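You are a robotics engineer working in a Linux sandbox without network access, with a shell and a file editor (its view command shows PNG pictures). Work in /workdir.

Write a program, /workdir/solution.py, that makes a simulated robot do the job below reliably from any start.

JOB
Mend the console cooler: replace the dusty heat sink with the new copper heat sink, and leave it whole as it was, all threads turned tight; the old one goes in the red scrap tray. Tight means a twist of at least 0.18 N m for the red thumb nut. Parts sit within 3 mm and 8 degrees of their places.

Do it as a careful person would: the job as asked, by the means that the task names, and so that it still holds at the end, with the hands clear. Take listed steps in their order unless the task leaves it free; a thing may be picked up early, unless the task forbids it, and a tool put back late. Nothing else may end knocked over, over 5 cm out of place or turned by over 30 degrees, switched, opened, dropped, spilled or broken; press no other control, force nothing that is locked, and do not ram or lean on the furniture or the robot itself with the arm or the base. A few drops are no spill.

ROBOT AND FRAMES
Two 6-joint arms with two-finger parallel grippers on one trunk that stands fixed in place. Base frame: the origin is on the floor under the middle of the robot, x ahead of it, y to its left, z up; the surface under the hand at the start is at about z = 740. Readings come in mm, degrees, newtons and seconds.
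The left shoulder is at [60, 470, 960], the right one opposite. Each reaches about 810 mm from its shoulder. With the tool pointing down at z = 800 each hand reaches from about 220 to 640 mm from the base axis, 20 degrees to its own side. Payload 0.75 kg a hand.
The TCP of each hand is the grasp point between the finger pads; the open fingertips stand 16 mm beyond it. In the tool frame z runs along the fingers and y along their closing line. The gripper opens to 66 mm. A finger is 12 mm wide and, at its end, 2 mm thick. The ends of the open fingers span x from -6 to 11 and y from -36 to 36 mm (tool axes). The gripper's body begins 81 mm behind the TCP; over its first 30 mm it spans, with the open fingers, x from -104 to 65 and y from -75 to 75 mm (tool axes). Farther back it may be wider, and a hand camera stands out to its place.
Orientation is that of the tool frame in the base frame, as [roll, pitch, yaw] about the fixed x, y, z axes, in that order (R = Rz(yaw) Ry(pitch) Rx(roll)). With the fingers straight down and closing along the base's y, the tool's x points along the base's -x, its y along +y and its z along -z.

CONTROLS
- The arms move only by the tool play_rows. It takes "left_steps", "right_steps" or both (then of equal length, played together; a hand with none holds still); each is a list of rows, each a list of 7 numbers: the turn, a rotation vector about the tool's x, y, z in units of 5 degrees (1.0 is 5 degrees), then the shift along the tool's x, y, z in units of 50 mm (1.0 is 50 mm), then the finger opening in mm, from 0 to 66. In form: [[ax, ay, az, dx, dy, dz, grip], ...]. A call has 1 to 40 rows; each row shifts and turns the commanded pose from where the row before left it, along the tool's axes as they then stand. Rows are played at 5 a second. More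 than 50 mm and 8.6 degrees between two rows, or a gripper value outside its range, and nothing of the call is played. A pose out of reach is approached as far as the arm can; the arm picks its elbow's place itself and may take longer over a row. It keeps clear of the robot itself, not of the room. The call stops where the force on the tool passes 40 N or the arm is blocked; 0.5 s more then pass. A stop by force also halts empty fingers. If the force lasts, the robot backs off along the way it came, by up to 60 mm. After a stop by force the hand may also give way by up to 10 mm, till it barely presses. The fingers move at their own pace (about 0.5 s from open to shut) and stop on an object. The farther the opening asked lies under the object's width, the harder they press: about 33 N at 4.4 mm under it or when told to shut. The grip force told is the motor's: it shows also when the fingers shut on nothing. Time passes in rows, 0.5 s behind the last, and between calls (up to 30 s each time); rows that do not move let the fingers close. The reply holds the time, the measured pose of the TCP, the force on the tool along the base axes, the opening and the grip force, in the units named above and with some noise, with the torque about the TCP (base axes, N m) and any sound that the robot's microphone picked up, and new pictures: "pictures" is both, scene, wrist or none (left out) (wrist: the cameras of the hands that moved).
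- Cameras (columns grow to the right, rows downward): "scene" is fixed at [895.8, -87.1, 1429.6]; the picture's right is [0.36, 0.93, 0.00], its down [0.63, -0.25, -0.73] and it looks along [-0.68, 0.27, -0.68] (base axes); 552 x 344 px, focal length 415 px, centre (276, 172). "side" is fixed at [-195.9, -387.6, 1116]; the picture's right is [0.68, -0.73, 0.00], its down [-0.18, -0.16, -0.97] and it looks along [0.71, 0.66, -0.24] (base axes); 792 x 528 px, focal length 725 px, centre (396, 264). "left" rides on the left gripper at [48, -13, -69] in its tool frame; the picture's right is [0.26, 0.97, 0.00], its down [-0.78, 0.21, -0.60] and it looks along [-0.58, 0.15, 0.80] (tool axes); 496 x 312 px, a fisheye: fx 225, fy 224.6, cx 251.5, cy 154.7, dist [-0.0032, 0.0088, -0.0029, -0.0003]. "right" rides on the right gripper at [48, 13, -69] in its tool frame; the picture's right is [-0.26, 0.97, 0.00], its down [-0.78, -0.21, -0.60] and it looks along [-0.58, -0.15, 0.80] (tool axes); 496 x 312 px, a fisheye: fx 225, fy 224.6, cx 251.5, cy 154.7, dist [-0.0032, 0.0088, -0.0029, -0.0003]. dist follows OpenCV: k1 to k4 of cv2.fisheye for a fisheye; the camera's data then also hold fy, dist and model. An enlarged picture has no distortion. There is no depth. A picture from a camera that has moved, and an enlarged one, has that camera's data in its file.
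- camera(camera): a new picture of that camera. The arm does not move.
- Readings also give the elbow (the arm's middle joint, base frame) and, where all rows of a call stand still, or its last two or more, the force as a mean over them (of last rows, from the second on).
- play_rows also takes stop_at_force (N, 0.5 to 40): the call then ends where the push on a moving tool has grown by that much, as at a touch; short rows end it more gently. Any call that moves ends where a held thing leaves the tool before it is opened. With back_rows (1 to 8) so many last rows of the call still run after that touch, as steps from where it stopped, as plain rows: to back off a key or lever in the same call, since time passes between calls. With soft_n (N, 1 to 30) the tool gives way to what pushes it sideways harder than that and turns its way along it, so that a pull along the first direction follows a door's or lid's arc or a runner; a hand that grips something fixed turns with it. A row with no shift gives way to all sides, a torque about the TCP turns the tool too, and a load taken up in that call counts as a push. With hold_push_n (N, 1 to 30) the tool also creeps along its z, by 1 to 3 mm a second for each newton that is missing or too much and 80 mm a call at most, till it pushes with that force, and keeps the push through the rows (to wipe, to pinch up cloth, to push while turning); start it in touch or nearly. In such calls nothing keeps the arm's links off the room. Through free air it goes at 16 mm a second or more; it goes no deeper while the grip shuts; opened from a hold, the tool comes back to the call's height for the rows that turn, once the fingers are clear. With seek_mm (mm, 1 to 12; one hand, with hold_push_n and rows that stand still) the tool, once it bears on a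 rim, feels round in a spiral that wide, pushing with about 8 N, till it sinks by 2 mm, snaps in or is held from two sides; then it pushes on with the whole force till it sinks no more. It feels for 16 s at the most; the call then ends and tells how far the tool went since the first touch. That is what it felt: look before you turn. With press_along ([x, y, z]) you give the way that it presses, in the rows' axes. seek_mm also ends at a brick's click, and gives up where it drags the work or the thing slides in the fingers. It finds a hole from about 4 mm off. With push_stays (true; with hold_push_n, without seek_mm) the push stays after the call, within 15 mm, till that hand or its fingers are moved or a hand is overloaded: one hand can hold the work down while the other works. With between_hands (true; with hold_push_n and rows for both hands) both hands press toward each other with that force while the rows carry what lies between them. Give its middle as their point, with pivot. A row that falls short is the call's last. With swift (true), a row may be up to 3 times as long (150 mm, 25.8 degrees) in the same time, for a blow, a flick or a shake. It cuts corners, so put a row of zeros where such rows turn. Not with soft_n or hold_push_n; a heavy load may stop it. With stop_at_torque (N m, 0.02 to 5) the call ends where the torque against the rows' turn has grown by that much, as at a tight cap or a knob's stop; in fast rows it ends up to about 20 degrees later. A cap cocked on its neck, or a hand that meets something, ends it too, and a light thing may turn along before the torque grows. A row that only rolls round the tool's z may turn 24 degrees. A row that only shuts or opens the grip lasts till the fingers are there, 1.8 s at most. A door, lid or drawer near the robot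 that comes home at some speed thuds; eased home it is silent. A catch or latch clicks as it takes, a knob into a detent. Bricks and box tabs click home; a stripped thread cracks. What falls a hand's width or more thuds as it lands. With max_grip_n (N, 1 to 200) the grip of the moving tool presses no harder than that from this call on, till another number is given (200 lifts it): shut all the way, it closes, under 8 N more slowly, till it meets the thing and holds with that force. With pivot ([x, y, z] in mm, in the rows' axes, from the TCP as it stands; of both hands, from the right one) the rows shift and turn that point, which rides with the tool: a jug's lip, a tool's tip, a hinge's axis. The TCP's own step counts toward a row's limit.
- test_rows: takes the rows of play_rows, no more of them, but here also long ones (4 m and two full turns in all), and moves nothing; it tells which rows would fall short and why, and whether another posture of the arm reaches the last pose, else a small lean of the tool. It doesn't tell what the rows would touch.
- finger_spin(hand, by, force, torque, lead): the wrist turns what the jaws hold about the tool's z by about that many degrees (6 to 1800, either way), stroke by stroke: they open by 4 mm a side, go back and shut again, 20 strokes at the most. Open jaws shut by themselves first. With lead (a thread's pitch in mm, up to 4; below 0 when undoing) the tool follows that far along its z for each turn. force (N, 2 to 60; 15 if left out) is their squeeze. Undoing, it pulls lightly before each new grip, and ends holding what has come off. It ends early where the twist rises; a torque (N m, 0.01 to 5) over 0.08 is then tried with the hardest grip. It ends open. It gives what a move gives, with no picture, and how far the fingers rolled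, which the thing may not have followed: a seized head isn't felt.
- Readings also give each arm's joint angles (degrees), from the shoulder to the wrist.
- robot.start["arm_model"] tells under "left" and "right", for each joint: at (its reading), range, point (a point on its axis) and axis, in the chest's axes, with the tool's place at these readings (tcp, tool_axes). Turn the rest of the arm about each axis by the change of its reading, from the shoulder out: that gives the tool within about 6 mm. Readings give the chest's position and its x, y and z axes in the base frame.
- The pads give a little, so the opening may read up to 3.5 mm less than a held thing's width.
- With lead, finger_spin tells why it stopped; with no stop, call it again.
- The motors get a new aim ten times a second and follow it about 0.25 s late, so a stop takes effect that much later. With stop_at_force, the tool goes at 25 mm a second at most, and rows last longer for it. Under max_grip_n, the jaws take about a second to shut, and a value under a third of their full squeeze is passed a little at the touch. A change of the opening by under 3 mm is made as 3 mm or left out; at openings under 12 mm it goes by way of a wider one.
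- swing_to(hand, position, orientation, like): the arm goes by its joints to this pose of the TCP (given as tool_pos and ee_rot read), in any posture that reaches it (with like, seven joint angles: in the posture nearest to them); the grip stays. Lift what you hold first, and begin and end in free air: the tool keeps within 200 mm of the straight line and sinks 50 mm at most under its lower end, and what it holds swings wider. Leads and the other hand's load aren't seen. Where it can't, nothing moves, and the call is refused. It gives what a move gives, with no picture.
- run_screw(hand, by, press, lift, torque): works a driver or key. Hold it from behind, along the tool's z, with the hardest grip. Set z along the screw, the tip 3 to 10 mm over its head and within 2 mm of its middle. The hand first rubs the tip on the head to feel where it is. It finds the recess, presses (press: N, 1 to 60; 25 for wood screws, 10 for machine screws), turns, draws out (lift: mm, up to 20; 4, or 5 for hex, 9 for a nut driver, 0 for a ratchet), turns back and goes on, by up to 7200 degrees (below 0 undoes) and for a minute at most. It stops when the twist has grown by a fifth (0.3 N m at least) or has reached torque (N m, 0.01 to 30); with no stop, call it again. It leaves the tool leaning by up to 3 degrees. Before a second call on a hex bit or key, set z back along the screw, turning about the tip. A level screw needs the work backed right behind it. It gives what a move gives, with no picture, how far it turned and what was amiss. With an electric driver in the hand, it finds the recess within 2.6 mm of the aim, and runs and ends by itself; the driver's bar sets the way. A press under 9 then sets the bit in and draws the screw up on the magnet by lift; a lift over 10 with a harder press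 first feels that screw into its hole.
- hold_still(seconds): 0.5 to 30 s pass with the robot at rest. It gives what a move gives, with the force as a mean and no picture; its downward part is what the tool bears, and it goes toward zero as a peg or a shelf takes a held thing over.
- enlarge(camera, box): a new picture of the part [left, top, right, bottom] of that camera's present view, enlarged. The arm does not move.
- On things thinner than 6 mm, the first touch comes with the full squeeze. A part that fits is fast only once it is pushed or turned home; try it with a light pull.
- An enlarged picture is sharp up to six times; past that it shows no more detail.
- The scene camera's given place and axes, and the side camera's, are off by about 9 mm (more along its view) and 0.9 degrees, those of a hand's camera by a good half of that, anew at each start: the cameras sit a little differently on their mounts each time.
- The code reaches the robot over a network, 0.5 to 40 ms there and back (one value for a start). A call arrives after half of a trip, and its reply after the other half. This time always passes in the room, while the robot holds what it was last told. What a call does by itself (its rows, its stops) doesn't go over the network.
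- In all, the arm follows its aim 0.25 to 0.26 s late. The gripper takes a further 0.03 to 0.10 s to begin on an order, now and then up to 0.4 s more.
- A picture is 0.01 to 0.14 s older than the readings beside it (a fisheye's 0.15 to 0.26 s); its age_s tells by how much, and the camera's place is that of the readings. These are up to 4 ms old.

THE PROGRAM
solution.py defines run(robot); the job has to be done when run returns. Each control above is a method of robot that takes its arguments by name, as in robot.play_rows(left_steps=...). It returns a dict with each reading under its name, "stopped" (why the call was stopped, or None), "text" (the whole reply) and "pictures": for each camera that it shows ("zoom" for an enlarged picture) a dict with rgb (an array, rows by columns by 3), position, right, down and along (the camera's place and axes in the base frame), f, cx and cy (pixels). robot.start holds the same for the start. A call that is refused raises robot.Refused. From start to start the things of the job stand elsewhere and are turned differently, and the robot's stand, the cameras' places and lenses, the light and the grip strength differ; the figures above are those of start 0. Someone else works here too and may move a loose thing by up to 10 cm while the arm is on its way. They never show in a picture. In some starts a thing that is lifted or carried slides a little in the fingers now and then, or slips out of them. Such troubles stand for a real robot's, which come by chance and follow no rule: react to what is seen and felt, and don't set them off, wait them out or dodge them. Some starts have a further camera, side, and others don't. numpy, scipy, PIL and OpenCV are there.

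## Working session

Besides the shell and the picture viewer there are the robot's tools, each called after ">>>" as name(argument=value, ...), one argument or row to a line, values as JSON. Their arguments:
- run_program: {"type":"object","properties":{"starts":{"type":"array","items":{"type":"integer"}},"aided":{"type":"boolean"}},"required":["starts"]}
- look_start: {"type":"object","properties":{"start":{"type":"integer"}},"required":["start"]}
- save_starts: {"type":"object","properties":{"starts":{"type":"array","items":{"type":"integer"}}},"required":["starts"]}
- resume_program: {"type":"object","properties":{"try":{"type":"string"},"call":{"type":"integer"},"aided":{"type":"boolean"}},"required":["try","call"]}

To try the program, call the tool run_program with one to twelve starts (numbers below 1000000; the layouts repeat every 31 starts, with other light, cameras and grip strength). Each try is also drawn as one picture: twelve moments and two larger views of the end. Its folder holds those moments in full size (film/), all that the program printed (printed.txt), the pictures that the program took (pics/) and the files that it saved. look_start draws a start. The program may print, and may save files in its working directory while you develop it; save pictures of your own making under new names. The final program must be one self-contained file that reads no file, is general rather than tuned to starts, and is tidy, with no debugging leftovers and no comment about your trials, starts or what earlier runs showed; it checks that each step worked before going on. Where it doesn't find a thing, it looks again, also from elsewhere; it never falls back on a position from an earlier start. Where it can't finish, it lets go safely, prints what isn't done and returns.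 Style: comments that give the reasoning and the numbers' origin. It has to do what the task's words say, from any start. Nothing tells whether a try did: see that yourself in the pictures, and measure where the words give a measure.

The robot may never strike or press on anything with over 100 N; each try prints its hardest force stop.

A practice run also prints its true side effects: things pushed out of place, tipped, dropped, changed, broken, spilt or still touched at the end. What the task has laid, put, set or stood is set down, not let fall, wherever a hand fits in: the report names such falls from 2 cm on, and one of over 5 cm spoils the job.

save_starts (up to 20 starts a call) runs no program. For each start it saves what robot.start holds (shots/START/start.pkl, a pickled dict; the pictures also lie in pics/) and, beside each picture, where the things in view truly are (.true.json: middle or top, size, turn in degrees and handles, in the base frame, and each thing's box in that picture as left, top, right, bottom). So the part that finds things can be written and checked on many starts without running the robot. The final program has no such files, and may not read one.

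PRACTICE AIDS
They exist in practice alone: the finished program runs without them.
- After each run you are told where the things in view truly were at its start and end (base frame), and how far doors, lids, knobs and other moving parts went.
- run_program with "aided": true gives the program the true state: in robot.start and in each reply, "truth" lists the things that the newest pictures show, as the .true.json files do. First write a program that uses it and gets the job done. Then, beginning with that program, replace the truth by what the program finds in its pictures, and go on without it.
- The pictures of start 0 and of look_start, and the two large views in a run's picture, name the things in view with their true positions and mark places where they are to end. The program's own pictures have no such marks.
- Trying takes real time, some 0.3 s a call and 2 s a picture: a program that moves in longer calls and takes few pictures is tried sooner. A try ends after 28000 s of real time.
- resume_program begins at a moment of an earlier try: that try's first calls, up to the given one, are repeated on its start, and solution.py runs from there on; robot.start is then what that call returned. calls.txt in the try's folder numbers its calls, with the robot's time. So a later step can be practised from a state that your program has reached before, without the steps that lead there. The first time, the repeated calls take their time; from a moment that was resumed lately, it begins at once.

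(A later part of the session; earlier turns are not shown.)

```bash
cd /workdir/runs; sed -n '/DROP kind 1/,$p' 060_start461/log.txt | grep -v '^ *File\|^    [a-z~^]' | cut -c1-185 | head -64; echo; sed -n '/DROP kind 0/,$p' 060_start460/log.txt | cut -c1-150 | head -14
```

```text
 374   554 DROP kind 1 gap 6
 374   554 RECOVER the clamp bar is not where it was | console 343 -23 801 y-93 t0; copper 445 -221 768 y-3 t0; collar 348 -23 813 y-93 t0; fan 348 -22 822 y-94 t0; bar 363 -145 756 y-3
 375   556   lift miss [0.4 1.1 2.3] [0.7, 0.5, -5.8] 30.2
 380   565   cand p52 clamp bar [('0.56', 356, -143), ('0.38', 401, -195), ('0.36', 402, -300), ('0.34', 351, -159), ('0.32', 284, -134)]
 382   573   fit p53 clamp bar 0.93 257 moved [ 0.7  0.5 -2.3  0.5  1.7 -0.8]
 382   573 FOUND [([363.0, -145.0, 756.0], -3, 0)] False
 382   573 STEP in 1
 386   578   fit p54 clamp bar 0.85 252 moved [-0.4  1.   1.2  0.4  2.   0.3]
 394   587   lower -0.3 6:5.1(-0.6,-1.1)3 4:2.8(-0.4,-0.8)3 2:0.3(-1.6,-0.0)3 0:-0.2(0.2,-0.1)4 -2:-0.3(0.4,0.1)7 -4:-0.3(0.5,0.2)12 -6:-0.2(0.4,0.2)1
 395   590   lift miss [-0.3  0.4  0.4] [5.9, 7.5, -4.8] 0.0
 398   592 DRAGGED [([363.0, -145.0, 756.0], -3, 0)] [([363.0, -146.0, 756.0], -3, 0)] [ 354. -163.  751.]
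 398   592   plan clamp bar right lean 0 [340. -20. 830.] -93 True
 402   597   fit p56 clamp bar 0.25 248 moved [-10.8   3.4  -1.8  -1.2  -1.9   0.2]
 402   597   fit p56 clamp bar 0.70 229 moved [ 0.7  6.8 -1.1 -2.7 -1.3  0.2]
 405   600   fit p57 clamp bar 0.20 218 moved [-0.1  2.6  0.4  0.  -0.8  2.4]
 405   600   fit p57 clamp bar 0.32 227 moved [ 1.2 -0.2  1.  -0.  -2.8 -0.1]
 405   600 RECOVER the clamp bar is not where it was | console 343 -23 801 y-93 t0; copper 445 -221 768 y-3 t0; collar 348 -23 813 y-93 t0; fan 348 -22 822 y-94 t0; bar 363 -146 756 y-3
 406   602   lift miss [-0.9  0.9 -0.2] [0.4, 1.7, -5.8] 23.9
 411   610   cand p58 clamp bar [('0.55', 354, -144), ('0.41', 399, -195), ('0.39', 401, -300), ('0.36', 353, -129), ('0.35', 351, -159)]
 413   618   fit p59 clamp bar 0.93 257 moved [-0.9 -0.8 -2.6  0.4  1.7 -0.8]
 413   618   plan clamp bar right lean 0 [340. -20. 830.] -93 True
 417   624   fit p60 clamp bar 0.83 252 moved [-0.5  0.9  1.5  0.2  2.   0.4]
 420   626   fit p61 clamp bar 0.85 251 moved [-0.1 -0.3  0.1  0.   0.4 -0. ]
 423   630    TEXT stopped in row 4 (right hand): the force on the tool passed its limit at 55 N (the readings are from after the stop); the commanded pose is now the measured one []
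 424   631   lower 17.9 2:17.9(2.1,1.6)3 0:18.0(3.1,2.2)1
 424   631 RECOVER the clamp bar is not where it was | console 343 -23 801 y-93 t0; copper 445 -221 768 y-3 t0; collar 348 -23 813 y-93 t0; fan 348 -22 822 y-94 t0; bar 363 -146 756 y-3
 425   633   lift miss [3.1 2.8 1.7] [1.0, 1.0, -6.6] 29.9
 430   640   cand p62 clamp bar [('0.53', 355, -144), ('0.38', 401, -195), ('0.36', 353, -129), ('0.35', 401, -300), ('0.35', 352, -159)]
 432   648   fit p63 clamp bar 0.93 257 moved [-0.2 -1.2 -2.6  0.5  1.5 -0.7]
 436   654   fit p64 clamp bar 0.86 252 moved [-0.3  0.7  1.2  0.5  1.8  0.3]
 440   660   lower 8.5 6:8.5(-4.7,6.9)7 4:8.5(-4.7,6.9)9 2:8.7(-4.5,7.0)-1
 441   663   lift miss [-7.3 13.9  2.7] [7.6, 18.3, -5.1] 3.9
 444   666 DRAGGED [([363.0, -146.0, 756.0], -3, 0)] [([363.0, -171.0, 756.0], -4, 0)] [ 354. -163.  751.]
 444   666   plan clamp bar right lean 0 [340. -20. 830.] -93 True
 448   670   fit p66 clamp bar 0.84 252 moved [ 0.6 -5.3  0.8  0.4  1.1 -0.7]
 451   673   fit p67 clamp bar 0.76 251 moved [-0.  -0.1 -0.5 -0.   0.5  0.2]
 455   677   lower 9.7 2:9.7(2.0,4.0)24 0:10.2(2.1,3.8)4
 455   677 RECOVER the clamp bar is not where it was | console 339 -47 801 y-94 t0; copper 445 -221 768 y-3 t0; collar 344 -47 813 y-93 t0; fan 344 -48 822 y-93 t0; bar 364 -162 760 y-4
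 456   679   lift miss [-0.   0.1 -0.2] [2.6, 2.1, -6.2] 29.9
 461   686   cand p68 clamp bar [('0.36', 401, -301), ('0.35', 351, -177), ('0.33', 354, -156), ('0.32', 417, -138), ('0.31', 294, -156)]
 463   695   fit p69 clamp bar 0.26 257 moved [ 0.9 -0.9  4.6 -0.2  4.6 -2.4]
 463   695   fit p69 clamp bar 0.20 233 moved [  1.7 -12.7  10.8  -0.1   3.   -2. ]
 465   697   fit p70 clamp bar 0.41 257 moved [  5.6 -14.6  19.6   0.2  -6.9  22. ]
 465   697   fit p70 clamp bar 0.66 233 moved [  2.2 -17.9  -4.4  -0.5   3.8  20.5]
 465   697   plan clamp bar right lean 0 [340. -20. 830.] -93 True
 469   703   fit p71 clamp bar 0.46 251 moved [-0.6 -0.1  2.3  0.1 -5.5  1.2]
 469   703   fit p71 clamp bar 0.70 227 moved [-7.4  8.7  0.7 -0.2 -0.2  0.4]
 472   706   fit p72 clamp bar 0.33 251 moved [ 3.4  0.2 -0.2  0.  -1.2  0.2]
 472   706   fit p72 clamp bar 0.41 228 moved [-0.8 -1.3 -0.8 -0.   1.1 -0.2]
 472   706 RECOVER the clamp bar is not where it was | console 339 -47 801 y-94 t0; copper 445 -221 768 y-3 t0; collar 344 -47 813 y-93 t0; fan 344 -48 822 y-93 t0; bar 364 -162 760 y-4
 473   708   lift miss [ 1.4 -3.6 -0.7] [2.0, 1.9, -5.7] 22.6
 478   715   cand p73 clamp bar [('0.38', 401, -300), ('0.36', 353, -174), ('0.33', 293, -159), ('0.32', 244, -89), ('0.31', 401, -176)]
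 480   724   fit p74 clamp bar 0.26 257 moved [-3.4 -0.5  7.4  0.  -1.  -1. ]
 480   724   fit p74 clamp bar 0.17 233 moved [  1.2 -16.1   5.5  -0.5  -3.1  -0.5]
 482   725   fit p75 clamp bar 0.43 257 moved [  4.  -15.6   6.4   0.2   0.7  18.1]
 482   725   fit p75 clamp bar 0.61 233 moved [  2.2 -15.4  -5.1  -0.3   4.7  17.7]
 482   725   plan clamp bar right lean 0 [340. -20. 830.] -93 True
 486   732   fit p76 clamp bar 0.47 251 moved [-0.2 -1.2  2.9  0.  -4.1  1.4]
 486   732   fit p76 clamp bar 0.65 228 moved [-8.8  7.5 -2.2 -0.4  3.4  0.5]
 486   732 RECOVER the clamp bar is not where it was | console 339 -47 801 y-94 t0; copper 445 -221 768 y-3 t0; collar 344 -47 813 y-93 t0; fan 344 -48 822 y-93 t0; bar 364 -162 760 y-4
 487   734   lift miss [-0.4 -0.5  0.1] [-0.1, 0.9, -6.1] 66.0
 492   741   cand p77 clamp bar [('0.36', 352, -174), ('0.36', 400, -300), ('0.33', 417, -136), ('0.31', 399, -181), ('0.30', 355, -156)]
 494   750   fit p78 clamp bar 0.41 257 moved [  1.9 -13.3   3.6  -0.5   3.   17.5]
 494   750   fit p78 clamp bar 0.67 233 moved [  1.9 -15.1  -3.6  -0.2   3.3  17.7]

 285   432 DROP kind 0 gap 5
 285   432 RECOVER the clamp bar is not where it was | console 359 73 801 y-84 t0; copper 471 -107 768 y-14 t0; collar 364 74 813 y-84 t0; fan 364 74 
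 286   434   lift miss [-0.7  0.4 -2.4] [1.4, -1.8, -5.5] 30.2
 291   442   cand p50 clamp bar [('0.60', 512, 142), ('0.42', 464, 83), ('0.41', 463, 101), ('0.39', 497, 143), ('0.39', 473, 160)]
 293   450   fit p51 clamp bar 0.91 252 moved [-1.8 -2.8 -0.6 -0.9  0.8  1.1]
 293   450 FOUND [([515.0, 141.0, 744.0], -92, 0)] False
 293   450 STEP in 0
 293   450 RECOVER the clamp bar is not where it was | console 359 73 801 y-84 t0; copper 471 -107 768 y-14 t0; collar 364 74 813 y-84 t0; fan 364 74 
 297   454   cand p52 clamp bar [('0.55', 512, 142), ('0.38', 464, 82), ('0.38', 473, 160), ('0.37', 497, 143), ('0.35', 461, 97)]
 299   463   fit p53 clamp bar 0.90 252 moved [-1.5 -2.6 -0.2 -0.9  0.8  1.2]
 299   463 RECOVER the clamp bar is not where it was | console 359 73 801 y-84 t0; copper 471 -107 768 y-14 t0; collar 364 74 813 y-84 t0; fan 364 74 
 303   467   cand p54 clamp bar [('0.60', 512, 141), ('0.42', 464, 83), ('0.41', 497, 143), ('0.40', 462, 99), ('0.38', 477, 155)]
 305   476   fit p55 clamp bar 0.90 252 moved [-1.6 -3.3 -0.5 -0.9  0.8  1.1]
 305   476 RECOVER the clamp bar is not where it was | console 359 73 801 y-84 t0; copper 471 -107 768 y-14 t0; collar 364 74 813 y-84 t0; fan 364 74 
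```

```bash
cd /workdir/dev; ls; cat mk.sh; wc -l p*.py; diff <(cat bak4/p9_job.py) p9_job.py
```

```text
bak
bak2
bak3
bak4
bd.py
bm.py
bundle.py
cons.py
dfit.py
e1.py
e10.py
e11.py
e12.py
e13.py
e14.py
e15.py
e16.py
e17.py
e18.py
e19.py
e2.py
e20.py
e3.py
e30.py
e4.py
e5.py
e6.py
e7.py
e8.py
e9.py
e_a0.py
e_cal.py
e_lib.py
ed.py
ff.py
ff2.py
g1.py
g10.py
g11.py
g12.py
g13.py
g14.py
g15.py
g16.py
g17.py
g18.py
g19.py
g2.py
g20.py
g21.py
g22.py
g23.py
g24.py
g3.py
g30.py
g31.py
g32.py
g33.py
g34.py
g35.py
g36.py
g37.py
g38.py
g4.py
g40.py
g41.py
g42.py
g43.py
g44.py
g5.py
g6.py
g7.py
g8.py
g9.py
good_044.py
good_056.py
gz.py
h1.py
h10.py
h11.py
h12.py
h13.py
h14.py
h2.py
h3.py
h4.py
h5.py
h6.py
h7.py
h8.py
h9.py
kin.py
lg.py
lib0.py
ls_log.py
mk.sh
mont.py
new_p4.py
nuttab.py
nz.py
off.py
old_p3.py
old_p3b.py
old_p4.py
old_p7.py
old_p7b.py
old_p9.py
old_p9b.py
p0_head.py
p1_pose.py
p2_shape.py
p3_models.py
p4_fit.py
p4b_find.py
p5_kin.py
p6_arm.py
p7_eyes.py
p8_plan.py
p9_job.py
plot.py
pz_run.py
reach.py
reach2.py
res.py
res2.py
rp.py
ser.py
show.py
st.py
sv.py
t1.py
tm.py
tr.py
truth.py
v.py
x_cyc.py
x_dbg.py
x_edge.py
x_flip.py
x_inj.py
x_log.py
x_side.py
#!/bin/bash
# mk.sh files... : concatenates the solution's pieces and the extra files
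cd /workdir/dev; cat $(LC_ALL=C ls p[0-9]*_*.py) pz_run.py "$@" > ../solution.py; python3 -m py_compile ../solution.py && wc -l ../solution.py
    23 p0_head.py
    57 p1_pose.py
   117 p2_shape.py
   244 p3_models.py
   165 p4_fit.py
    69 p4b_find.py
    43 p5_kin.py
   197 p6_arm.py
   440 p7_eyes.py
   151 p8_plan.py
   549 p9_job.py
    17 plot.py
    13 pz_run.py
  2085 total
91a92,95
>         # A part may slide 7 mm in the pads, so these take 8.5 of the bar's 9. On its side it is
>         # taken by its upper 6 mm, which leaves the fingers room to tilt it.
>         if thing is self.bar:
>             grasp = raised(grasp, 6.5 if thing.on_side else -3)
197c201
<                         and miss[:, 2].max() < np.clip(thing.entry / 4, 2.2, 5))
---
>                         and miss[:, 2].max() < np.clip(thing.entry / 4, 2.2, 5) and not thing.on_side)
217a222,223
>         if thing is self.bar and thing.askew and self.drag_clear(thing):
>             return False
224,225c230,231
<         if thing.on_head and goals:
<             self.turn_over(thing)
---
>         if goals and (thing.on_head or thing.on_side):
>             (self.turn_over if thing.on_head else self.tip_over)(thing)
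287a294,333
> 
>     def tip_over(self, bar):
>         """Lays the bar, held on its side, flat: it topples from 29 degrees on, so it is set down
>         on an edge at 36. The leaning wrist needs room on its way there too."""
>         def suits(spot):
>             return all(self.can_hold(arm, bar, raised(spot, height) @ aslant, grasp, room, 6)
>                        for height, room in ((0, 4), (CARRY - TABLE, 30)))
> 
>         arm, grasp, aslant = self.arm, inv(self.in_hand), shift(0, 8) @ rot_x(36) @ shift(0, 4.5)
>         place = next(filter(suits, self.parking(arm, bar, grasp, self.free_spots(bar), 0, 8)), None)
>         if place is None:
>             raise Trouble(f'there is no room to lay the {bar.name} flat')
>         self.lay(bar, place @ aslant)
>         bar.T, bar.askew = place, True          # so the next grasp looks how it lies
>         bar.lies(on_side=False)
> 
>     def drag_clear(self, bar):
>         """A bar that has come to lie along a step or a wall leaves a finger no room. It is then drawn
>         aside by the shut fingertips, which press on its top with about 7 N. Tells whether it was."""
>         if any(self.grasps(bar, [bar.T], 0.0, 24)):
>             return False
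>         for aside in (shift(0, 20), shift(0, -20)):
>             if any(room_between(bar.shape, raised(bar.T @ aside, 4), other.shape, other.T) < 0
>                    for other in self.things if other is not bar):
>                 continue
>             for arm, grasp in self.grasps(bar, [bar.T @ aside], 0.0, 24):
>                 self.use(arm)
>                 arm.grip = OPEN
>                 self.travel(bar.T @ raised(grasp, 50), CARRY + 19)
>                 self.see(bar, 6.0)
>                 arm.grip, touch = 0.0, raised(grasp, bar.size[2] - bar.tips)
>                 self.go(bar.T @ raised(touch, 12), step=6)
>                 over = self.lower(bar.T @ touch, range(6, -11, -2))
>                 if over is None:
>                     raise Lost(bar)
>                 touch, start, bar.T = raised(touch, over - 2.5), bar.T, bar.T @ aside
>                 self.go(start @ touch, bar.T @ touch, step=2, free=False)
>                 self.go(raised(arm.tool, 25), step=6)
>                 return True
>         return False
```

```bash
cd /workdir/dev; cat p8_plan.py
```

```text
# ---------------------------------------------------------------------------
# Planning: which arm, which grasp, and where a part is laid down
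# ---------------------------------------------------------------------------

def grasp_of(thing, turn, lean):
    """The tool's pose in the thing's frame. It leans about the closing line, so the pads lie flat.

    A nut is held on the tool's axis, so that rolling spins it true; all else in the middle of
    the pads.
    """
    tips = thing.tips + 5 * abs(np.sin(np.radians(lean)))
    return (rot_z(turn) @ shift(z=tips) @ rot_y(180 + lean)
            @ shift(-0.5 if thing.period == 1 else -2.8, 0, -16))


def opening_for(thing):
    return min(thing.size[1] + 14, OPEN)


class Planner(Workplace):
    least_room = -2.0       # what the present plan may shrink to, once things are seen from near

    def gaps(self, arm, T, thing):
        """The room between the open hand at that pose and each thing but the one it is after."""
        hand = arm.hand(opening_for(thing))
        gap = functools.partial(room_between, hand, T)
        yield gap(self.wide_stand, np.eye(4))
        yield max(gap(self.wide_page, self.leaflet), 0)     # no room, but no collision either
        yield gap(self.page, self.leaflet)
        yield from (gap(other.shape, other.T) for other in self.things[1:] if other is not thing)
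        ground = min(apply(T, hand.corners)[:, 2].min() - TABLE, gap(self.board.shape, self.board.T))
        if ground < 2:      # the fingertips are meant to come near it
            yield ground if ground > -2 else -np.inf

    def can_hold(self, arm, thing, place, grasp, room=2.0, spare=4.0):
        """Whether the arm can hold the thing at that place, and lift it clear of it."""
        T = place @ grasp
        lift = 15 + (thing.entry if self.in_console(place) else 0)
        return (arm.reaches(T, spare) and arm.reaches(raised(T, lift), spare)
                and not any(norm(T[:2, 3] - other[:2, 3]) < 12 and norm(turn_of(inv(other) @ T)) < 10
                            for other in self.balked)
                and all(gap >= room for gap in self.gaps(arm, T, thing)))

    def grasps(self, thing, places, room, most):
        """(arm, grasp) that suit one of the places and lean by most degrees or less. Upright ones
        and the working arm come first, unless it is stretched: a degree of lean eases that by up to
        3.5 mm. Where room is short, a square part is also taken by its other two sides."""
        square_too = room < 2 and thing.size[0] == thing.size[1]
        choices = []
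        for arm, lean in itertools.product(self.arms, range(-most, most + 1, 3)):
            cost = abs(lean) + (0 if arm is self.arm else 6 if arm.calibrated else 14)
            for turn in range(0, 360, 30 if thing in self.nuts else 90 if square_too else 180):
                grasp = grasp_of(thing, turn, lean)
                near = [place for place in places if arm.near(place @ grasp)]
                if near:
                    T = raised(near[0] @ grasp, thing.entry)
                    roll = abs(joints(arm.side, T)[5])
                    choices.append((cost + arm.stretch(T) / 2 + roll / 180, arm, grasp, near))
        for _, arm, grasp, near in sorted(choices, key=lambda choice: choice[0]):
            if any(self.can_hold(arm, thing, place, grasp, room) for place in near):
                yield arm, grasp

    def held_grasps(self):
        """The grasp on the held part. Then the same with the part up to 12 degrees aslant, which
        may suit the arm better: it is set down on an edge, 12 mm high at most, and settles."""
        for tilt in (0, 4, -4, 8, -8, 12, -12):
            high = self.held.size[0] * abs(np.sin(np.radians(tilt)))
            if high < 12:
                yield self.arm, shift(z=high / 2) @ rot_y(tilt) @ inv(self.in_hand)

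    def seats(self, thing):
        """Its poses in the console. The new sink may go either way round, a nut any way."""
        turns = range(0, 360, 30) if thing in self.nuts else (0, 180) if thing is self.copper else (0,)
        return [self.console.T @ thing.seat @ rot_z(turn) for turn in turns]

    def tray_places(self):
        """Poses on the tray's floor: in the middle, or drawn 14 mm towards a side or corner."""
        return [self.tray.T @ pose((x, y, 4), (0, 0, turn)) for x, y, step in
                [(0, 0, 15)] + [(x, y, 90) for x in (-14, 14) for y in (-14, 14)]
                for turn in range(0, 360, step)]

    def free_spots(self, thing):
        """Poses on bare ground with room for the thing and the fingers, the handiest first."""
        free, to_board = self.bare.astype(np.uint8), inv(self.board.T)
        for other in self.things[1:]:
            for place in (other.T, other.spot):
                if other is not thing and place is not None:
                    size = other.size[:2] + (6, 6 if other in (self.console, self.tray) else 24)
                    corners = apply(to_board @ place, [(*c, 0) for c in rect(0, 0, *size)])[:, :2]
                    cv2.fillConvexPoly(free, np.int32((corners - (self.xs[0], self.ys[0])) / 2), 0)
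        near, to_leaflet = (self.console.T if thing.spot is None else thing.spot)[:2, 3], inv(self.leaflet)
        spots = []
        for turn in range(0, 180, 15):
            fits = []
            for margin in ((8, 24), (28, 44)):      # just enough, and with room to spare
                cells = apply(rot_z(turn), [(*c, 0) for c in rect(0, 0, *(thing.size[:2] + margin) / 2)])
                kernel = cv2.fillConvexPoly(np.zeros((91, 91), np.uint8), np.int32(cells[:, :2] + 45.5), 1)
                fits.append(cv2.erode(free, kernel, borderType=cv2.BORDER_CONSTANT, borderValue=0))
            for row, column in 4 * np.argwhere(fits[0][::4, ::4]):
                point = apply(self.board.T, (self.xs[column], self.ys[row], 0))
                behind = max(apply(to_leaflet, point)[1], 0)    # a part has to be carried high to get there
                cost = norm(point[:2] - near) + 2 * behind + (0 if fits[1][row, column] else 200)
                spots.append((cost, turn, *point[:2], self.level_at(point)))
        turns = {turn: rot_z(yaw_of(self.board.T) + turn) for turn in range(0, 360, 15)}
        poses = np.zeros((len(spots), 2, 4, 4))
        for pair, (_, turn, *point) in zip(poses, sorted(spots)):
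            pair[:] = turns[turn], turns[turn + 180]
            pair[:, :3, 3] = point
        return poses.reshape(-1, 4, 4)

    def parking(self, arm, thing, grasp, spots, room=2.0, spare=25.0):
        """The spots where the arm can lay the thing down, with enough room and reach to spare
        that it can be taken again though it lies a little off."""
        return (spot for spot in spots[arm.near(spots @ grasp, spare)]
                if self.can_hold(arm, thing, spot, grasp, max(room + 5, 3), spare))

    def plan(self, thing, goals):
        """(arm, grasp, place, whether that is a goal) for the next move of the thing.

        With no goals, the place is a free spot. If no one grasp suits both where the thing lies
        and a goal, it is a free spot from which another grasp does. Two moves with a hand that
        leans little come before one with a hand that leans much. At the very last, the hand's
        box, which is larger than the hand, may overlap a neighbour by 15 mm. If there is no place
        even then, one that was kept for another part is given up.
        """
        spots = self.free_spots(thing)
        for most, room in ((24, 2.0), (33, 2.0), (42, -2.0), (42, -15.0)):
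            holds, self.least_room = [], min(room - 2, -2)
            for arm, grasp in self.held_grasps() if self.held else self.grasps(thing, [thing.T], room, most):
                holds.append((arm, grasp))
                if goals is None:
                    places = self.parking(arm, thing, grasp, spots, room, 25 if room > 0 else 5)
                else:
                    places = sorted(goals, key=lambda goal: abs(joints(arm.side, goal @ grasp)[5])
                                    + 5 * norm(goal[:3, 3] - goals[0][:3, 3]))
                for place in places:
                    if self.can_hold(arm, thing, place, grasp, room):
                        return arm, grasp, place, True
            onward = list(itertools.islice(self.grasps(thing, goals or [], room + 2, most), 4))
            for (arm, grasp), (other, regrasp) in itertools.product(holds, onward):
                relays = spots[other.near(spots @ regrasp, 12)]
                for spot in self.parking(arm, thing, grasp, relays, room, 8):
                    if self.can_hold(other, thing, spot, regrasp, max(room + 5, 3), 12):
                        return arm, grasp, spot, False
        for other in self.things:
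            if holds and other is not thing and other.spot is not None:
                other.spot = None
                return self.plan(thing, goals)
        raise Trouble(f'there is no place for the {thing.name}') if self.held else Lost(thing)
```

```bash
cd /workdir/dev; cat p9_job.py
```

```text
# ---------------------------------------------------------------------------
# The job
# ---------------------------------------------------------------------------

CARRY = BOARD + 122         # a carried part's foot passes over the nuts on their studs
GRIP = 20                   # N: firm for parts of a few hundred grams, and harmless to the fins
HARDEST = 200               # this limit leaves the grip its full force
END_ROLL = 166              # a stroke on a nut runs from one such roll to the other
PITCH = 1.0                 # of the studs' thread
SHARE = 50                  # degrees for one nut before the other's turn: 0.14 mm of the bar's tilt
TIGHT = 0.28                # N m: 0.18 are asked for, and the wrist's measure is off by up to 0.06


class Job(Planner):

    # --- feeling the way down ---

    def lower(self, T, heights, behind=4):
        """Goes down through the heights over the pose. Where it bears, it tells how high it is.

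        Each stage starts from the measured pose, which keeps the hand on its line. Bearing on
        something, the hand stays behind its aim and the force grows by about 3 N a millimetre.
        Friction holds it back too, but it then keeps sinking, with 8 N at most.
        """
        arm = self.arm
        for height in heights:
            before = arm.tool[2, 3] - T[2, 3]
            step = np.clip(norm(raised(T, height)[:3, 3] - arm.tool[:3, 3]) / 2, 1.5, 4)
            done = arm.move(raised(T, height), step=step, free=False)
            self.check_held()
            over = arm.tool[2, 3] - T[2, 3]
            stalled = before - over < 1 or arm.push > 8
            if not done or (stalled and over - height + (arm.push - 3) / 3 > behind):
                arm.play([arm.slack()])
                return over
        return None

    def centre(self, T, within):
        """Brings the hand to the pose and leaves it slack there. The joints stick and jump, which
        leaves any move 1 or 2 mm off by chance; so it is repeated, asking a little less each time."""
        def is_there(ease):
            off = (inv(T) @ self.arm.tool)[:3, 3]
            return norm(off[:2]) < within + ease and abs(off[2]) < 1.5 + ease

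        for ease in np.arange(0, 2, 0.1):
            if is_there(ease) and self.arm.play([self.arm.slack()]) and is_there(ease + 0.5):
                return
            self.go(T, step=4)
        raise Trouble('the hand does not get to its place')

    def check_held(self):
        """Raises Lost if the fingers no longer hold the part."""
        thing = self.held
        if thing and abs(self.arm.opening + 0.7 - thing.size[1]) > 2.5:
            thing.T, self.held = self.arm.tool @ self.in_hand, None
            raise Lost(thing)

    def go(self, *poses, **options):
        try:
            super().go(*poses, **options)
        finally:
            self.check_held()

    def look_in_hand(self):
        """A picture past the held part, or None if that does not show."""
        view = self.arm.picture((100, 0, 400, 300))
        self.check_held()
        return view if self.see_held(view) else None

    # --- picking up and putting down ---

    def take(self, thing, grasp):
        arm = self.arm
        arm.grip = OPEN
        self.travel(thing.T @ shift(z=50) @ grasp, CARRY + 19)
        for height, spread in ((50, 6.0), (18, 2.0)):
            if height < 50:
                arm.grip = opening_for(thing)
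                self.go(thing.T @ shift(z=height) @ grasp, step=10)
            if not thing.seated:
                self.see(thing, spread)
            elif height < 50:
                self.look_at_console()
            if not self.can_hold(arm, thing, thing.T, grasp, self.least_room, 0):
                raise Trouble(f'the {thing.name} cannot be gripped as planned')
        for height in (10, 5):
            self.go(thing.T @ shift(z=height) @ grasp, step=4)
        if self.lower(thing.T @ grasp, (2, 0)) is not None:
            raise Lost(thing)
        # A part may slide 7 mm in the pads, so these take 8.5 of the bar's 9. On its side it is
        # taken by its upper 6 mm, which leaves the fingers room to tilt it.
        if thing is self.bar:
            grasp = raised(grasp, 6.5 if thing.on_side else -3)
        self.centre(thing.T @ grasp, 1.5)
        arm.play([arm.slack(), 0, 0], max_grip_n=GRIP)
        self.held, self.in_hand = thing, inv(grasp)
        self.check_held()
        self.lift(thing)

    def lift(self, thing):
        """Lifts the part just gripped off whatever it sits on. One that catches on a stud would
        take the console along, so it is put back."""
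        arm, start, nut = self.arm, self.arm.tool, thing in self.nuts
        on_studs = thing.seated and (nut or thing in (self.collar, self.bar))
        inside, thing.seated, thing.askew = self.in_console(thing.T), False, False
        for height in (3, 7, 11, *range(22, inside * thing.entry + 30, 15)):
            if height == 22 and inside and nut and self.rise_of(thing) < -40:
                # Fallen on the circuit board, it may lie under the collar's wing, which is 20 mm wide.
                y = (inv(self.console.T) @ thing.T)[1, 3]
                start = shift(*np.sign(y) * max(28 - abs(y), 0) * self.console.T[:3, 1]) @ start
                self.go(raised(start, 11), step=4, free=False)
            self.go(raised(start, height), step=2 if height < 22 else 4, free=False)
            # Friction alone reads 8 N at most; a console that hangs on the part, 10 N and more.
            risen = arm.tool[2, 3] - start[2, 3]
            if on_studs and arm.push < -9 and risen < height - (4 if nut else 8):
                self.lower(start, np.linspace(risen, 0, height // 4 + 2)[1:])
                self.release()
                thing.T = raised(self.console.T @ thing.seat, (THREAD - 1) * nut)
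                raise Lost(thing, 'hangs on a stud')

    def carry(self, place, height):
        T = raised(place @ inv(self.in_hand), height)
        self.travel(T, CARRY + T[2, 3] - height - place[2, 3])

    def release(self):
        arm, thing = self.arm, self.held
        thing.T, self.held = arm.tool @ self.in_hand, None
        arm.play([opening_for(thing)])
        self.go(raised(arm.tool, 25), step=6)

    def lay(self, thing, place):
        """Sets the held thing down on the ground or in the tray. The last 45 mm are felt, since
        something as tall as a heat sink may have been put there."""
        in_tray = inv(self.tray.T) @ place
        self.carry(place, 60)
        self.look_in_hand()         # if it does not show, it is set down as it was last seen
        if norm(in_tray[:2, 3]) < 40:
            self.see(self.tray, 6.0)
            place = self.tray.T @ in_tray
        T = next((place @ grasp for arm, grasp in self.held_grasps()
                  if self.can_hold(arm, thing, place, grasp, self.least_room, 0)), None)
        if T is None:
            raise Trouble(f'the {thing.name} cannot be set down as planned')
        self.go(raised(T, 45), step=8)
        # At full reach, friction alone holds the hand back by up to 6 mm in such long stages.
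        over = self.lower(T, range(37, 4, -8), 8) or self.lower(T, range(2, -17, -3))
        if over is None or over > 6:
            self.strike_off(thing, place)
            raise Trouble(f'the {thing.name} did not land where the ground should be')
        self.release()
        thing.spot = None

    def seat(self, thing, place):
        """Puts the held part into the console, and tells whether it went in.

        Part and console are measured in one picture, so most errors of the hand cancel. Chamfers
        and pointed pins take up 1.5 mm. If the part still bears on a rim, it is lifted and tried
        again, later a little to each side.
        """
        in_console, rest = inv(self.console.T) @ place, THREAD * (thing in self.nuts)
        self.carry(place, thing.entry + 14)
        for aside in ((0, 0), (0, 0), (1.2, 0), (-1.2, 0), (0, 1.2), (0, -1.2)):
            view = self.look_in_hand()
            if view is None:
                break
            self.see_console(view)
            place = self.console.T @ shift(*aside) @ in_console
            T = place @ inv(self.in_hand)
            if not self.can_hold(self.arm, thing, place, inv(self.in_hand), self.least_room, 0):
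                break
            for height in (9, 6, 4, 3.5, 3, 3, 3):
                self.go(raised(T, thing.entry + height), step=3)
                miss = apply(self.arm.tool @ self.in_hand, thing.marks) - apply(place, thing.marks)
                if height <= 4 and np.abs(miss[:, :2]).max() < 0.6:
                    break
            entering = thing.entry + np.arange(1, -8, -2)
            over = self.lower(T, [*entering[entering > rest + 4], *np.arange(entering[-1] - 6, rest + 4, -6),
                                  *(rest + np.arange(3, -10, -2))])
            if over is not None and abs(over - rest) < 2.5:
                self.release()
                return True
            self.go(raised(T, thing.entry + 12), step=4, free=False)
        return False

    def note_seat(self, thing, rise=0.0):
        """Notes whether the part, as last seen, is in its seat, which then tells its pose better.

        One that has missed lies higher by its entry, at one of its marks at least. A nut may
        stand anywhere on its thread; the rise expected holds unless it is clearly elsewhere.
        """
        seat = self.console.T @ thing.seat
        turned = yaw_of(inv(seat) @ thing.T)
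        seat = seat @ rot_z(turned - wrap(turned, thing.period))
        if thing in self.nuts:
            seen = np.clip(self.rise_of(thing), 0, THREAD)
            seat = raised(seat, rise if abs(seen - rise) < 2 else seen)
        miss = apply(thing.T, thing.marks) - apply(seat, thing.marks)
        thing.seated = (np.linalg.norm(miss[:, :2], axis=1).max() < 3 and miss[:, 2].min() > -5
                        and miss[:, 2].max() < np.clip(thing.entry / 4, 2.2, 5) and not thing.on_side)
        thing.askew = not thing.seated
        if thing.seated:
            thing.T = seat
        return thing.seated

    def shows_in_seat(self, thing, rise=0.0):
        """Looks at the console, and tells whether the part sits in it, about rise over its seat."""
        view = self.look_at_console()
        seat = raised(self.console.T @ thing.seat, rise)
        turned = yaw_of(inv(seat) @ thing.T)
        fit = self.fit(view, thing, [seat @ rot_z(turned - wrap(turned, thing.period))],
                       thing.sigma(2, 2, 2))
        if fit.share > thing.least:
            thing.T = fit.T
            return self.note_seat(thing, rise)
        return False

    def move_once(self, thing, goals):
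        """One pick and place towards one of the poses that goals() lists, or else to a free spot.
        Tells whether the thing has arrived."""
        if thing is self.bar and thing.askew and self.drag_clear(thing):
            return False
        arm, grasp, place, last = self.plan(thing, goals and goals())
        if arm is not self.arm:
            self.use(arm)       # its calibration shifts what is noted, so the plan is made anew
            return False
        if not self.held:
            self.take(thing, grasp)
        if goals and (thing.on_head or thing.on_side):
            (self.turn_over if thing.on_head else self.tip_over)(thing)
            return False
        if not self.in_console(place):
            self.lay(thing, place)
            return last and (goals is None or self.check_in_tray(thing))
        place = min(goals(), key=lambda goal: norm(six(inv(place) @ goal)))
        if not self.seat(thing, place):
            self.lay(thing, self.plan(thing, None)[2])      # a new grasp may suit better
        elif not self.shows_in_seat(thing, THREAD * (thing in self.nuts)):
            raise Lost(thing)
        return thing.seated

    def fit_part(self, part):
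        return part.seated or self.move_once(part, lambda: self.seats(part))

    def check_in_tray(self, thing, spread=2.5):
        self.see(self.tray, spread)
        self.see(thing, spread)
        off = (inv(self.tray.T) @ thing.T)[:3, 3]
        return np.abs(off[:2]).max() < 30 and off[2] < 10 and tilt_of(thing.T) < 8

    # --- when something goes wrong ---

    def persist(self, attempt, *details):
        """Repeats the attempt till it tells that it has worked, and recovers from its troubles."""
        trouble = None
        for _ in range(10):
            try:
                if trouble:
                    print('Trying again:', trouble)
                    self.recover(trouble)
                trouble = None
                if attempt(*details):
                    return
            except Trouble as new:
                trouble = new
        raise trouble or Trouble('ten attempts did not do it')

    def back_off(self):
        """Draws the hand up, clear of everything. Fingers that hold no part let go first."""
        arm = self.arm
        if not self.held and arm.grip == 0:
            arm.play([min(arm.opening + 12, OPEN)])
        if arm.tool[2, 3] < CARRY + 19:
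            self.go(raised(arm.tool, 25), step=4, free=False)
            self.go(raised(arm.tool, max(CARRY + 19 - arm.tool[2, 3], 0)), step=10)

    def recover(self, trouble):
        self.back_off()
        if not isinstance(trouble, Lost):
            return
        thing = trouble.thing
        if not self.held:
            self.arm.grip = OPEN
        if thing.seat is None:
            return self.find(thing)
        if self.in_console(thing.T):
            self.look_down_on(self.console.T[:3, 3], BOARD + 190)
            if self.shows_in_seat(thing, np.clip(self.rise_of(thing), 0, THREAD) * (thing in self.nuts)):
                return
        thing.seated, thing.askew = False, True
        self.find(thing)
        self.note_seat(thing)

    def tip_over(self, bar):
        """Lays the bar, held on its side, flat: it topples from 29 degrees on, so it is set down
        on an edge at 36. The leaning wrist needs room on its way there too."""
        def suits(spot):
            return all(self.can_hold(arm, bar, raised(spot, height) @ aslant, grasp, room, 6)
                       for height, room in ((0, 4), (CARRY - TABLE, 30)))

        arm, grasp, aslant = self.arm, inv(self.in_hand), shift(0, 8) @ rot_x(36) @ shift(0, 4.5)
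        place = next(filter(suits, self.parking(arm, bar, grasp, self.free_spots(bar), 0, 8)), None)
        if place is None:
            raise Trouble(f'there is no room to lay the {bar.name} flat')
        self.lay(bar, place @ aslant)
        bar.T, bar.askew = place, True          # so the next grasp looks how it lies
        bar.lies(on_side=False)

    def drag_clear(self, bar):
        """A bar that has come to lie along a step or a wall leaves a finger no room. It is then drawn
        aside by the shut fingertips, which press on its top with about 7 N. Tells whether it was."""
        if any(self.grasps(bar, [bar.T], 0.0, 24)):
            return False
        for aside in (shift(0, 20), shift(0, -20)):
            if any(room_between(bar.shape, raised(bar.T @ aside, 4), other.shape, other.T) < 0
                   for other in self.things if other is not bar):
                continue
            for arm, grasp in self.grasps(bar, [bar.T @ aside], 0.0, 24):
                self.use(arm)
                arm.grip = OPEN
                self.travel(bar.T @ raised(grasp, 50), CARRY + 19)
                self.see(bar, 6.0)
                arm.grip, touch = 0.0, raised(grasp, bar.size[2] - bar.tips)
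                self.go(bar.T @ raised(touch, 12), step=6)
                over = self.lower(bar.T @ touch, range(6, -11, -2))
                if over is None:
                    raise Lost(bar)
                touch, start, bar.T = raised(touch, over - 2.5), bar.T, bar.T @ aside
                self.go(start @ touch, bar.T @ touch, step=2, free=False)
                self.go(raised(arm.tool, 25), step=6)
                return True
        return False

    def clear_away(self):
        """Sets down what is held, if that can be done, and clears the hands away."""
        for last in (self.back_off, lambda: self.held and self.persist(self.move_once, self.held, None),
                     lambda: self.go_home(self.arm)):
            try:
                last()
            except (Trouble, self.robot.Refused) as trouble:
                print('While letting go:', trouble)

    # --- the thumb nuts ---

    def spin_pose(self, arm, nut, roll):
        """The grasp for turning a nut. At the end of its reach the hand leans a little; the round
        nut then rolls between the pads as in a universal joint. The open fingertips, 20 mm off the
        axis, dip by 0.35 mm a degree, so the hand stays that much higher over the bar."""
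        head = apply(nut.T, (0, 0, 9))
        for lean in range(13):
            T = leaned(nut.T @ grasp_of(nut, 0, 0) @ shift(0.5), head, SHOULDER[arm.side], lean)
            T = raised(T, 0.35 * lean)
            if all(arm.reaches(raised(arm.rolled(T, 0), height), 2) for height in (0, 25)):
                return arm.rolled(T, roll), lean
        return None, np.inf

    def rise_of(self, nut):
        """How far the nut is taken to stand over its seat."""
        return (inv(self.console.T @ nut.seat) @ nut.T)[2, 3]

    def see_nut(self, nut, turned):
        """Notes the nut's rise after a turn. The count of the turns tells it better than a picture,
        which is off by up to 1.5 mm; but the picture shows a nut that has stayed far behind."""
        rise = self.rise_of(nut) - turned / 360 * PITCH
        view = self.look_at_console()
        seat = self.console.T @ nut.seat
        fit = self.fit(view, nut, [raised(seat, min(rise, THREAD))], (1, 1, 2, 0.3, 0.3, 1))
        if fit.share < nut.least:
            raise Lost(nut)
        seen = (inv(seat) @ fit.T)[2, 3] + 0.45     # against the shaded side, it fits that much low
        behind = max(np.sign(turned) * (seen - min(rise, THREAD)) - 1.5, 0)
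        nut.T = raised(seat, min(rise + 0.6 * np.sign(turned) * behind, THREAD))
        return seen

    def come_to(self, nut, roll):
        def strain(arm):
            """Leaning counts more than any stretch."""
            T, lean = self.spin_pose(arm, nut, 0)
            return 2 + lean if lean else arm.stretch(T) / 15

        self.use(min(self.arms, key=lambda arm: strain(arm) + 0.5 * (arm is not self.arm)))
        T, _ = self.spin_pose(self.arm, nut, roll)
        if T is None:
            raise Trouble(f'the {nut.name} is out of reach')
        self.arm.grip = opening_for(nut)
        self.travel(raised(T, 25), CARRY + 19)
        self.look_at_console()
        for height in (14, 7, 3):
            self.go(raised(self.spin_pose(self.arm, nut, roll)[0], height), step=4)

    def grip_nut(self, nut, force):
        self.arm.play([self.arm.slack(), 0, 0], max_grip_n=force)
        if abs(self.arm.opening + 0.7 - nut.size[1]) > 2.5:
            raise Trouble(f'the fingers missed the {nut.name}')

    def turn_over(self, nut):
        """Rolls the held nut from its head onto its foot, in two swings of the hand from its one
        lean to the other. In between it stands on its rim, and the fingers keep it from rolling off."""
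        def swing(height, depth):
            """Grasps that point at the nut's middle, which is that high, and reach past it by depth."""
            return [shift(z=height) @ rot_y(180 + lean) @ shift(-2.8, 0, depth - 16)
                    for lean in range(42, -43, -14)]

        def suits(spot):
            return (all(self.can_hold(arm, nut, spot, grasp, 6) for grasp in (*grasps, inv(self.in_hand)))
                    and np.ptp([joints(arm.side, T)[5] for T in spot @ grasps]) < 180)

        arm, spots, grasps = self.arm, self.free_spots(nut), swing(8, 0)
        place = next(filter(suits, spots[arm.near(spots @ grasps[0]) & arm.near(spots @ grasps[-1])]), None)
        if place is None:
            raise Trouble(f'there is no room to turn the {nut.name} over')
        self.lay(nut, raised(place, -3))        # on its head, it is seen that much too low
        nut.T, nut.askew = place, True          # so the next grasp looks which way up it is
        for middle, depth in ((5.5, 0), (13.5, 4)):
            down, aloft = place @ swing(middle, depth)[0], place @ swing(24, depth)
            self.go(*aloft[3::-1], step=7)
            self.lower(down, np.arange(21 - middle, -3, -3))
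            self.centre(down, 1.5)
            self.grip_nut(nut, GRIP)
            self.go(*aloft, step=7)
            self.lower(aloft[-1], range(-4, -25, -3))
            arm.play([opening_for(nut)])
        self.go(raised(arm.tool, 25), step=6)

    def stroke(self, nut, by, force):
        """One turn of the wrist on the nut; by > 0 does it up. The hand is centred anew each time,
        since a nut that is held off the axis creeps out of the pads."""
        arm, start = self.arm, -np.sign(by) * END_ROLL
        self.centre(self.spin_pose(arm, nut, start)[0], 0.9)
        self.grip_nut(nut, force)
        done = arm.play(arm.rolls(start, start + by))
        turned = arm.read_q[5] - start
        if not done:        # the nut is noted as low as it may be, for it may have become tight
            nut.T = raised(nut.T, -min(max(turned, by) / 360 * PITCH, self.rise_of(nut)))
            raise Trouble(f'the fingers slid off the {nut.name}')
        arm.play([opening_for(nut) - 5, *arm.rolls(arm.read_q[5], start)])
        self.see_nut(nut, turned)

    def undo(self, nut):
        """Turns the nut till it rests on the stud's tip. Only breaking it loose takes force."""
        self.come_to(nut, END_ROLL)
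        for _ in range(12):
            rise = self.rise_of(nut)
            self.stroke(nut, -2 * END_ROLL, HARDEST if rise < 0.5 else 12)
            if rise > THREAD - 0.7:         # that stroke ended well past the thread's end
                return self.go(raised(self.arm.tool, 20), step=6)
        raise Trouble(f'the {nut.name} does not come off')

    def remove_nut(self, nut):
        if nut.seated and self.rise_of(nut) < THREAD - 0.1:
            self.undo(nut)
        return self.move_once(nut, None)

    def run_down(self, nut):
        """Turns the nut down till it just clears the bar. The bar rocks on the fan like a see-saw,
        so neither nut may press on it before the other is there too. The last half turn is felt,
        since a fast stroke on a tight nut would drag the console."""
        self.come_to(nut, -END_ROLL)
        for _ in range(12):
            left = 360 * self.rise_of(nut) / PITCH
            if left < 220:
                self.twist_up(nut, left, TIGHT / 2)
                return True
            self.stroke(nut, min(left - 180, 2 * END_ROLL), 12)
        nut.seated = False      # it has not caught, so it is lifted and put on anew
        raise Trouble(f'the {nut.name} does not go down its thread')

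    def replace_nut(self, nut):
        if not nut.seated:
            if not self.fit_part(nut):
                return False
            nut.T = raised(self.console.T @ nut.seat, THREAD)
        return self.run_down(nut)

    def twist_up(self, nut, by, enough):
        """Does the nut up in steps, by so many degrees at most; tells whether it took enough twist.

        On the nut's corners the pads slip at 0.2 N m; on the next flats they hold 0.4. A hand that
        slips for long rolls off the nut sideways, so it lets go when it has strayed 2.5 mm.
        """
        arm = self.arm
        self.centre(self.spin_pose(arm, nut, -END_ROLL)[0], 0.9)
        friction = 0.0
        for _ in range(3):
            arm.play([arm.aim @ rot_z(3), arm.grip])
            friction += arm.twist / 3
        self.grip_nut(nut, HARDEST)
        start, roll, twist = arm.tool, arm.read_q[5], 0.0
        while (twist < enough and arm.read_q[5] - roll < by and arm.opening > nut.size[1] - 2.5
               and abs((inv(arm.tool) @ start)[0, 3]) < 2.5):
            # The twist grows by 0.01 N m a degree, on a tight nut by 0.03, so it ends little too high.
            loose = twist < 0.08 and arm.read_q[5] - roll > 3
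            if not arm.play([arm.aim @ rot_z(12 if loose else 5), 0, 0]):
                raise Trouble(f'the fingers slid off the {nut.name}')
            twist = arm.twist - friction
        arm.play([opening_for(nut) - 5])
        nut.T = self.console.T @ nut.seat
        if abs(self.see_nut(nut, 0)) > 2:
            raise Trouble(f'the {nut.name} is stuck above the bar')
        self.go(raised(arm.tool, 20), step=6)
        return twist >= enough

    def tighten(self):
        """The nuts in turn, so that the bar stays level, till both have been found tight and the
        first of them again after that."""
        tight = 0
        for nut in 10 * self.nuts[::-1]:
            self.come_to(nut, -END_ROLL)
            tight = tight + 1 if self.twist_up(nut, SHARE, TIGHT) else 0
            if tight == 3:
                return True
        raise Trouble('the thumb nuts do not get tight')

    # --- the whole job ---

    def keep_spots(self):
        """The largest parts choose first, lest the small ones break up the room."""
        for part in (self.collar, self.dusty, self.bar, self.fan, *self.nuts):
            spots = self.free_spots(part)
            part.spot = next(self.parking(self.arm, part, grasp_of(part, 0, 0), spots), None)

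    def look_round(self):
        self.survey()
        self.keep_spots()
        return True

    def scrap(self):
        return self.move_once(self.dusty, self.tray_places)

    def check_scrap(self):
        """Someone may have moved the tray or the old sink meanwhile."""
        if not self.held:
            self.look_down_on(self.tray.T[:3, 3])
            if self.check_in_tray(self.dusty, 6.0):
                return True
        return self.scrap()

    def steps(self):
        """(words, method, its arguments) of each step. The leaflet gives the order of the parts."""
        covers = (self.bar, self.fan, self.collar)
        return [('look the workplace over', self.look_round),
                *((f'take off the {nut.name}', self.remove_nut, nut) for nut in self.nuts),
                *((f'take off the {part.name}', self.move_once, part, None) for part in covers),
                ('put the dusty heat sink in the tray', self.scrap),
                *((f'fit the {part.name}', self.fit_part, part) for part in (self.copper, *covers[::-1])),
                *((f'screw on the {nut.name}', self.replace_nut, nut) for nut in self.nuts),
                ('tighten the thumb nuts', self.tighten),
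                ('check the scrap tray', self.check_scrap)]
```

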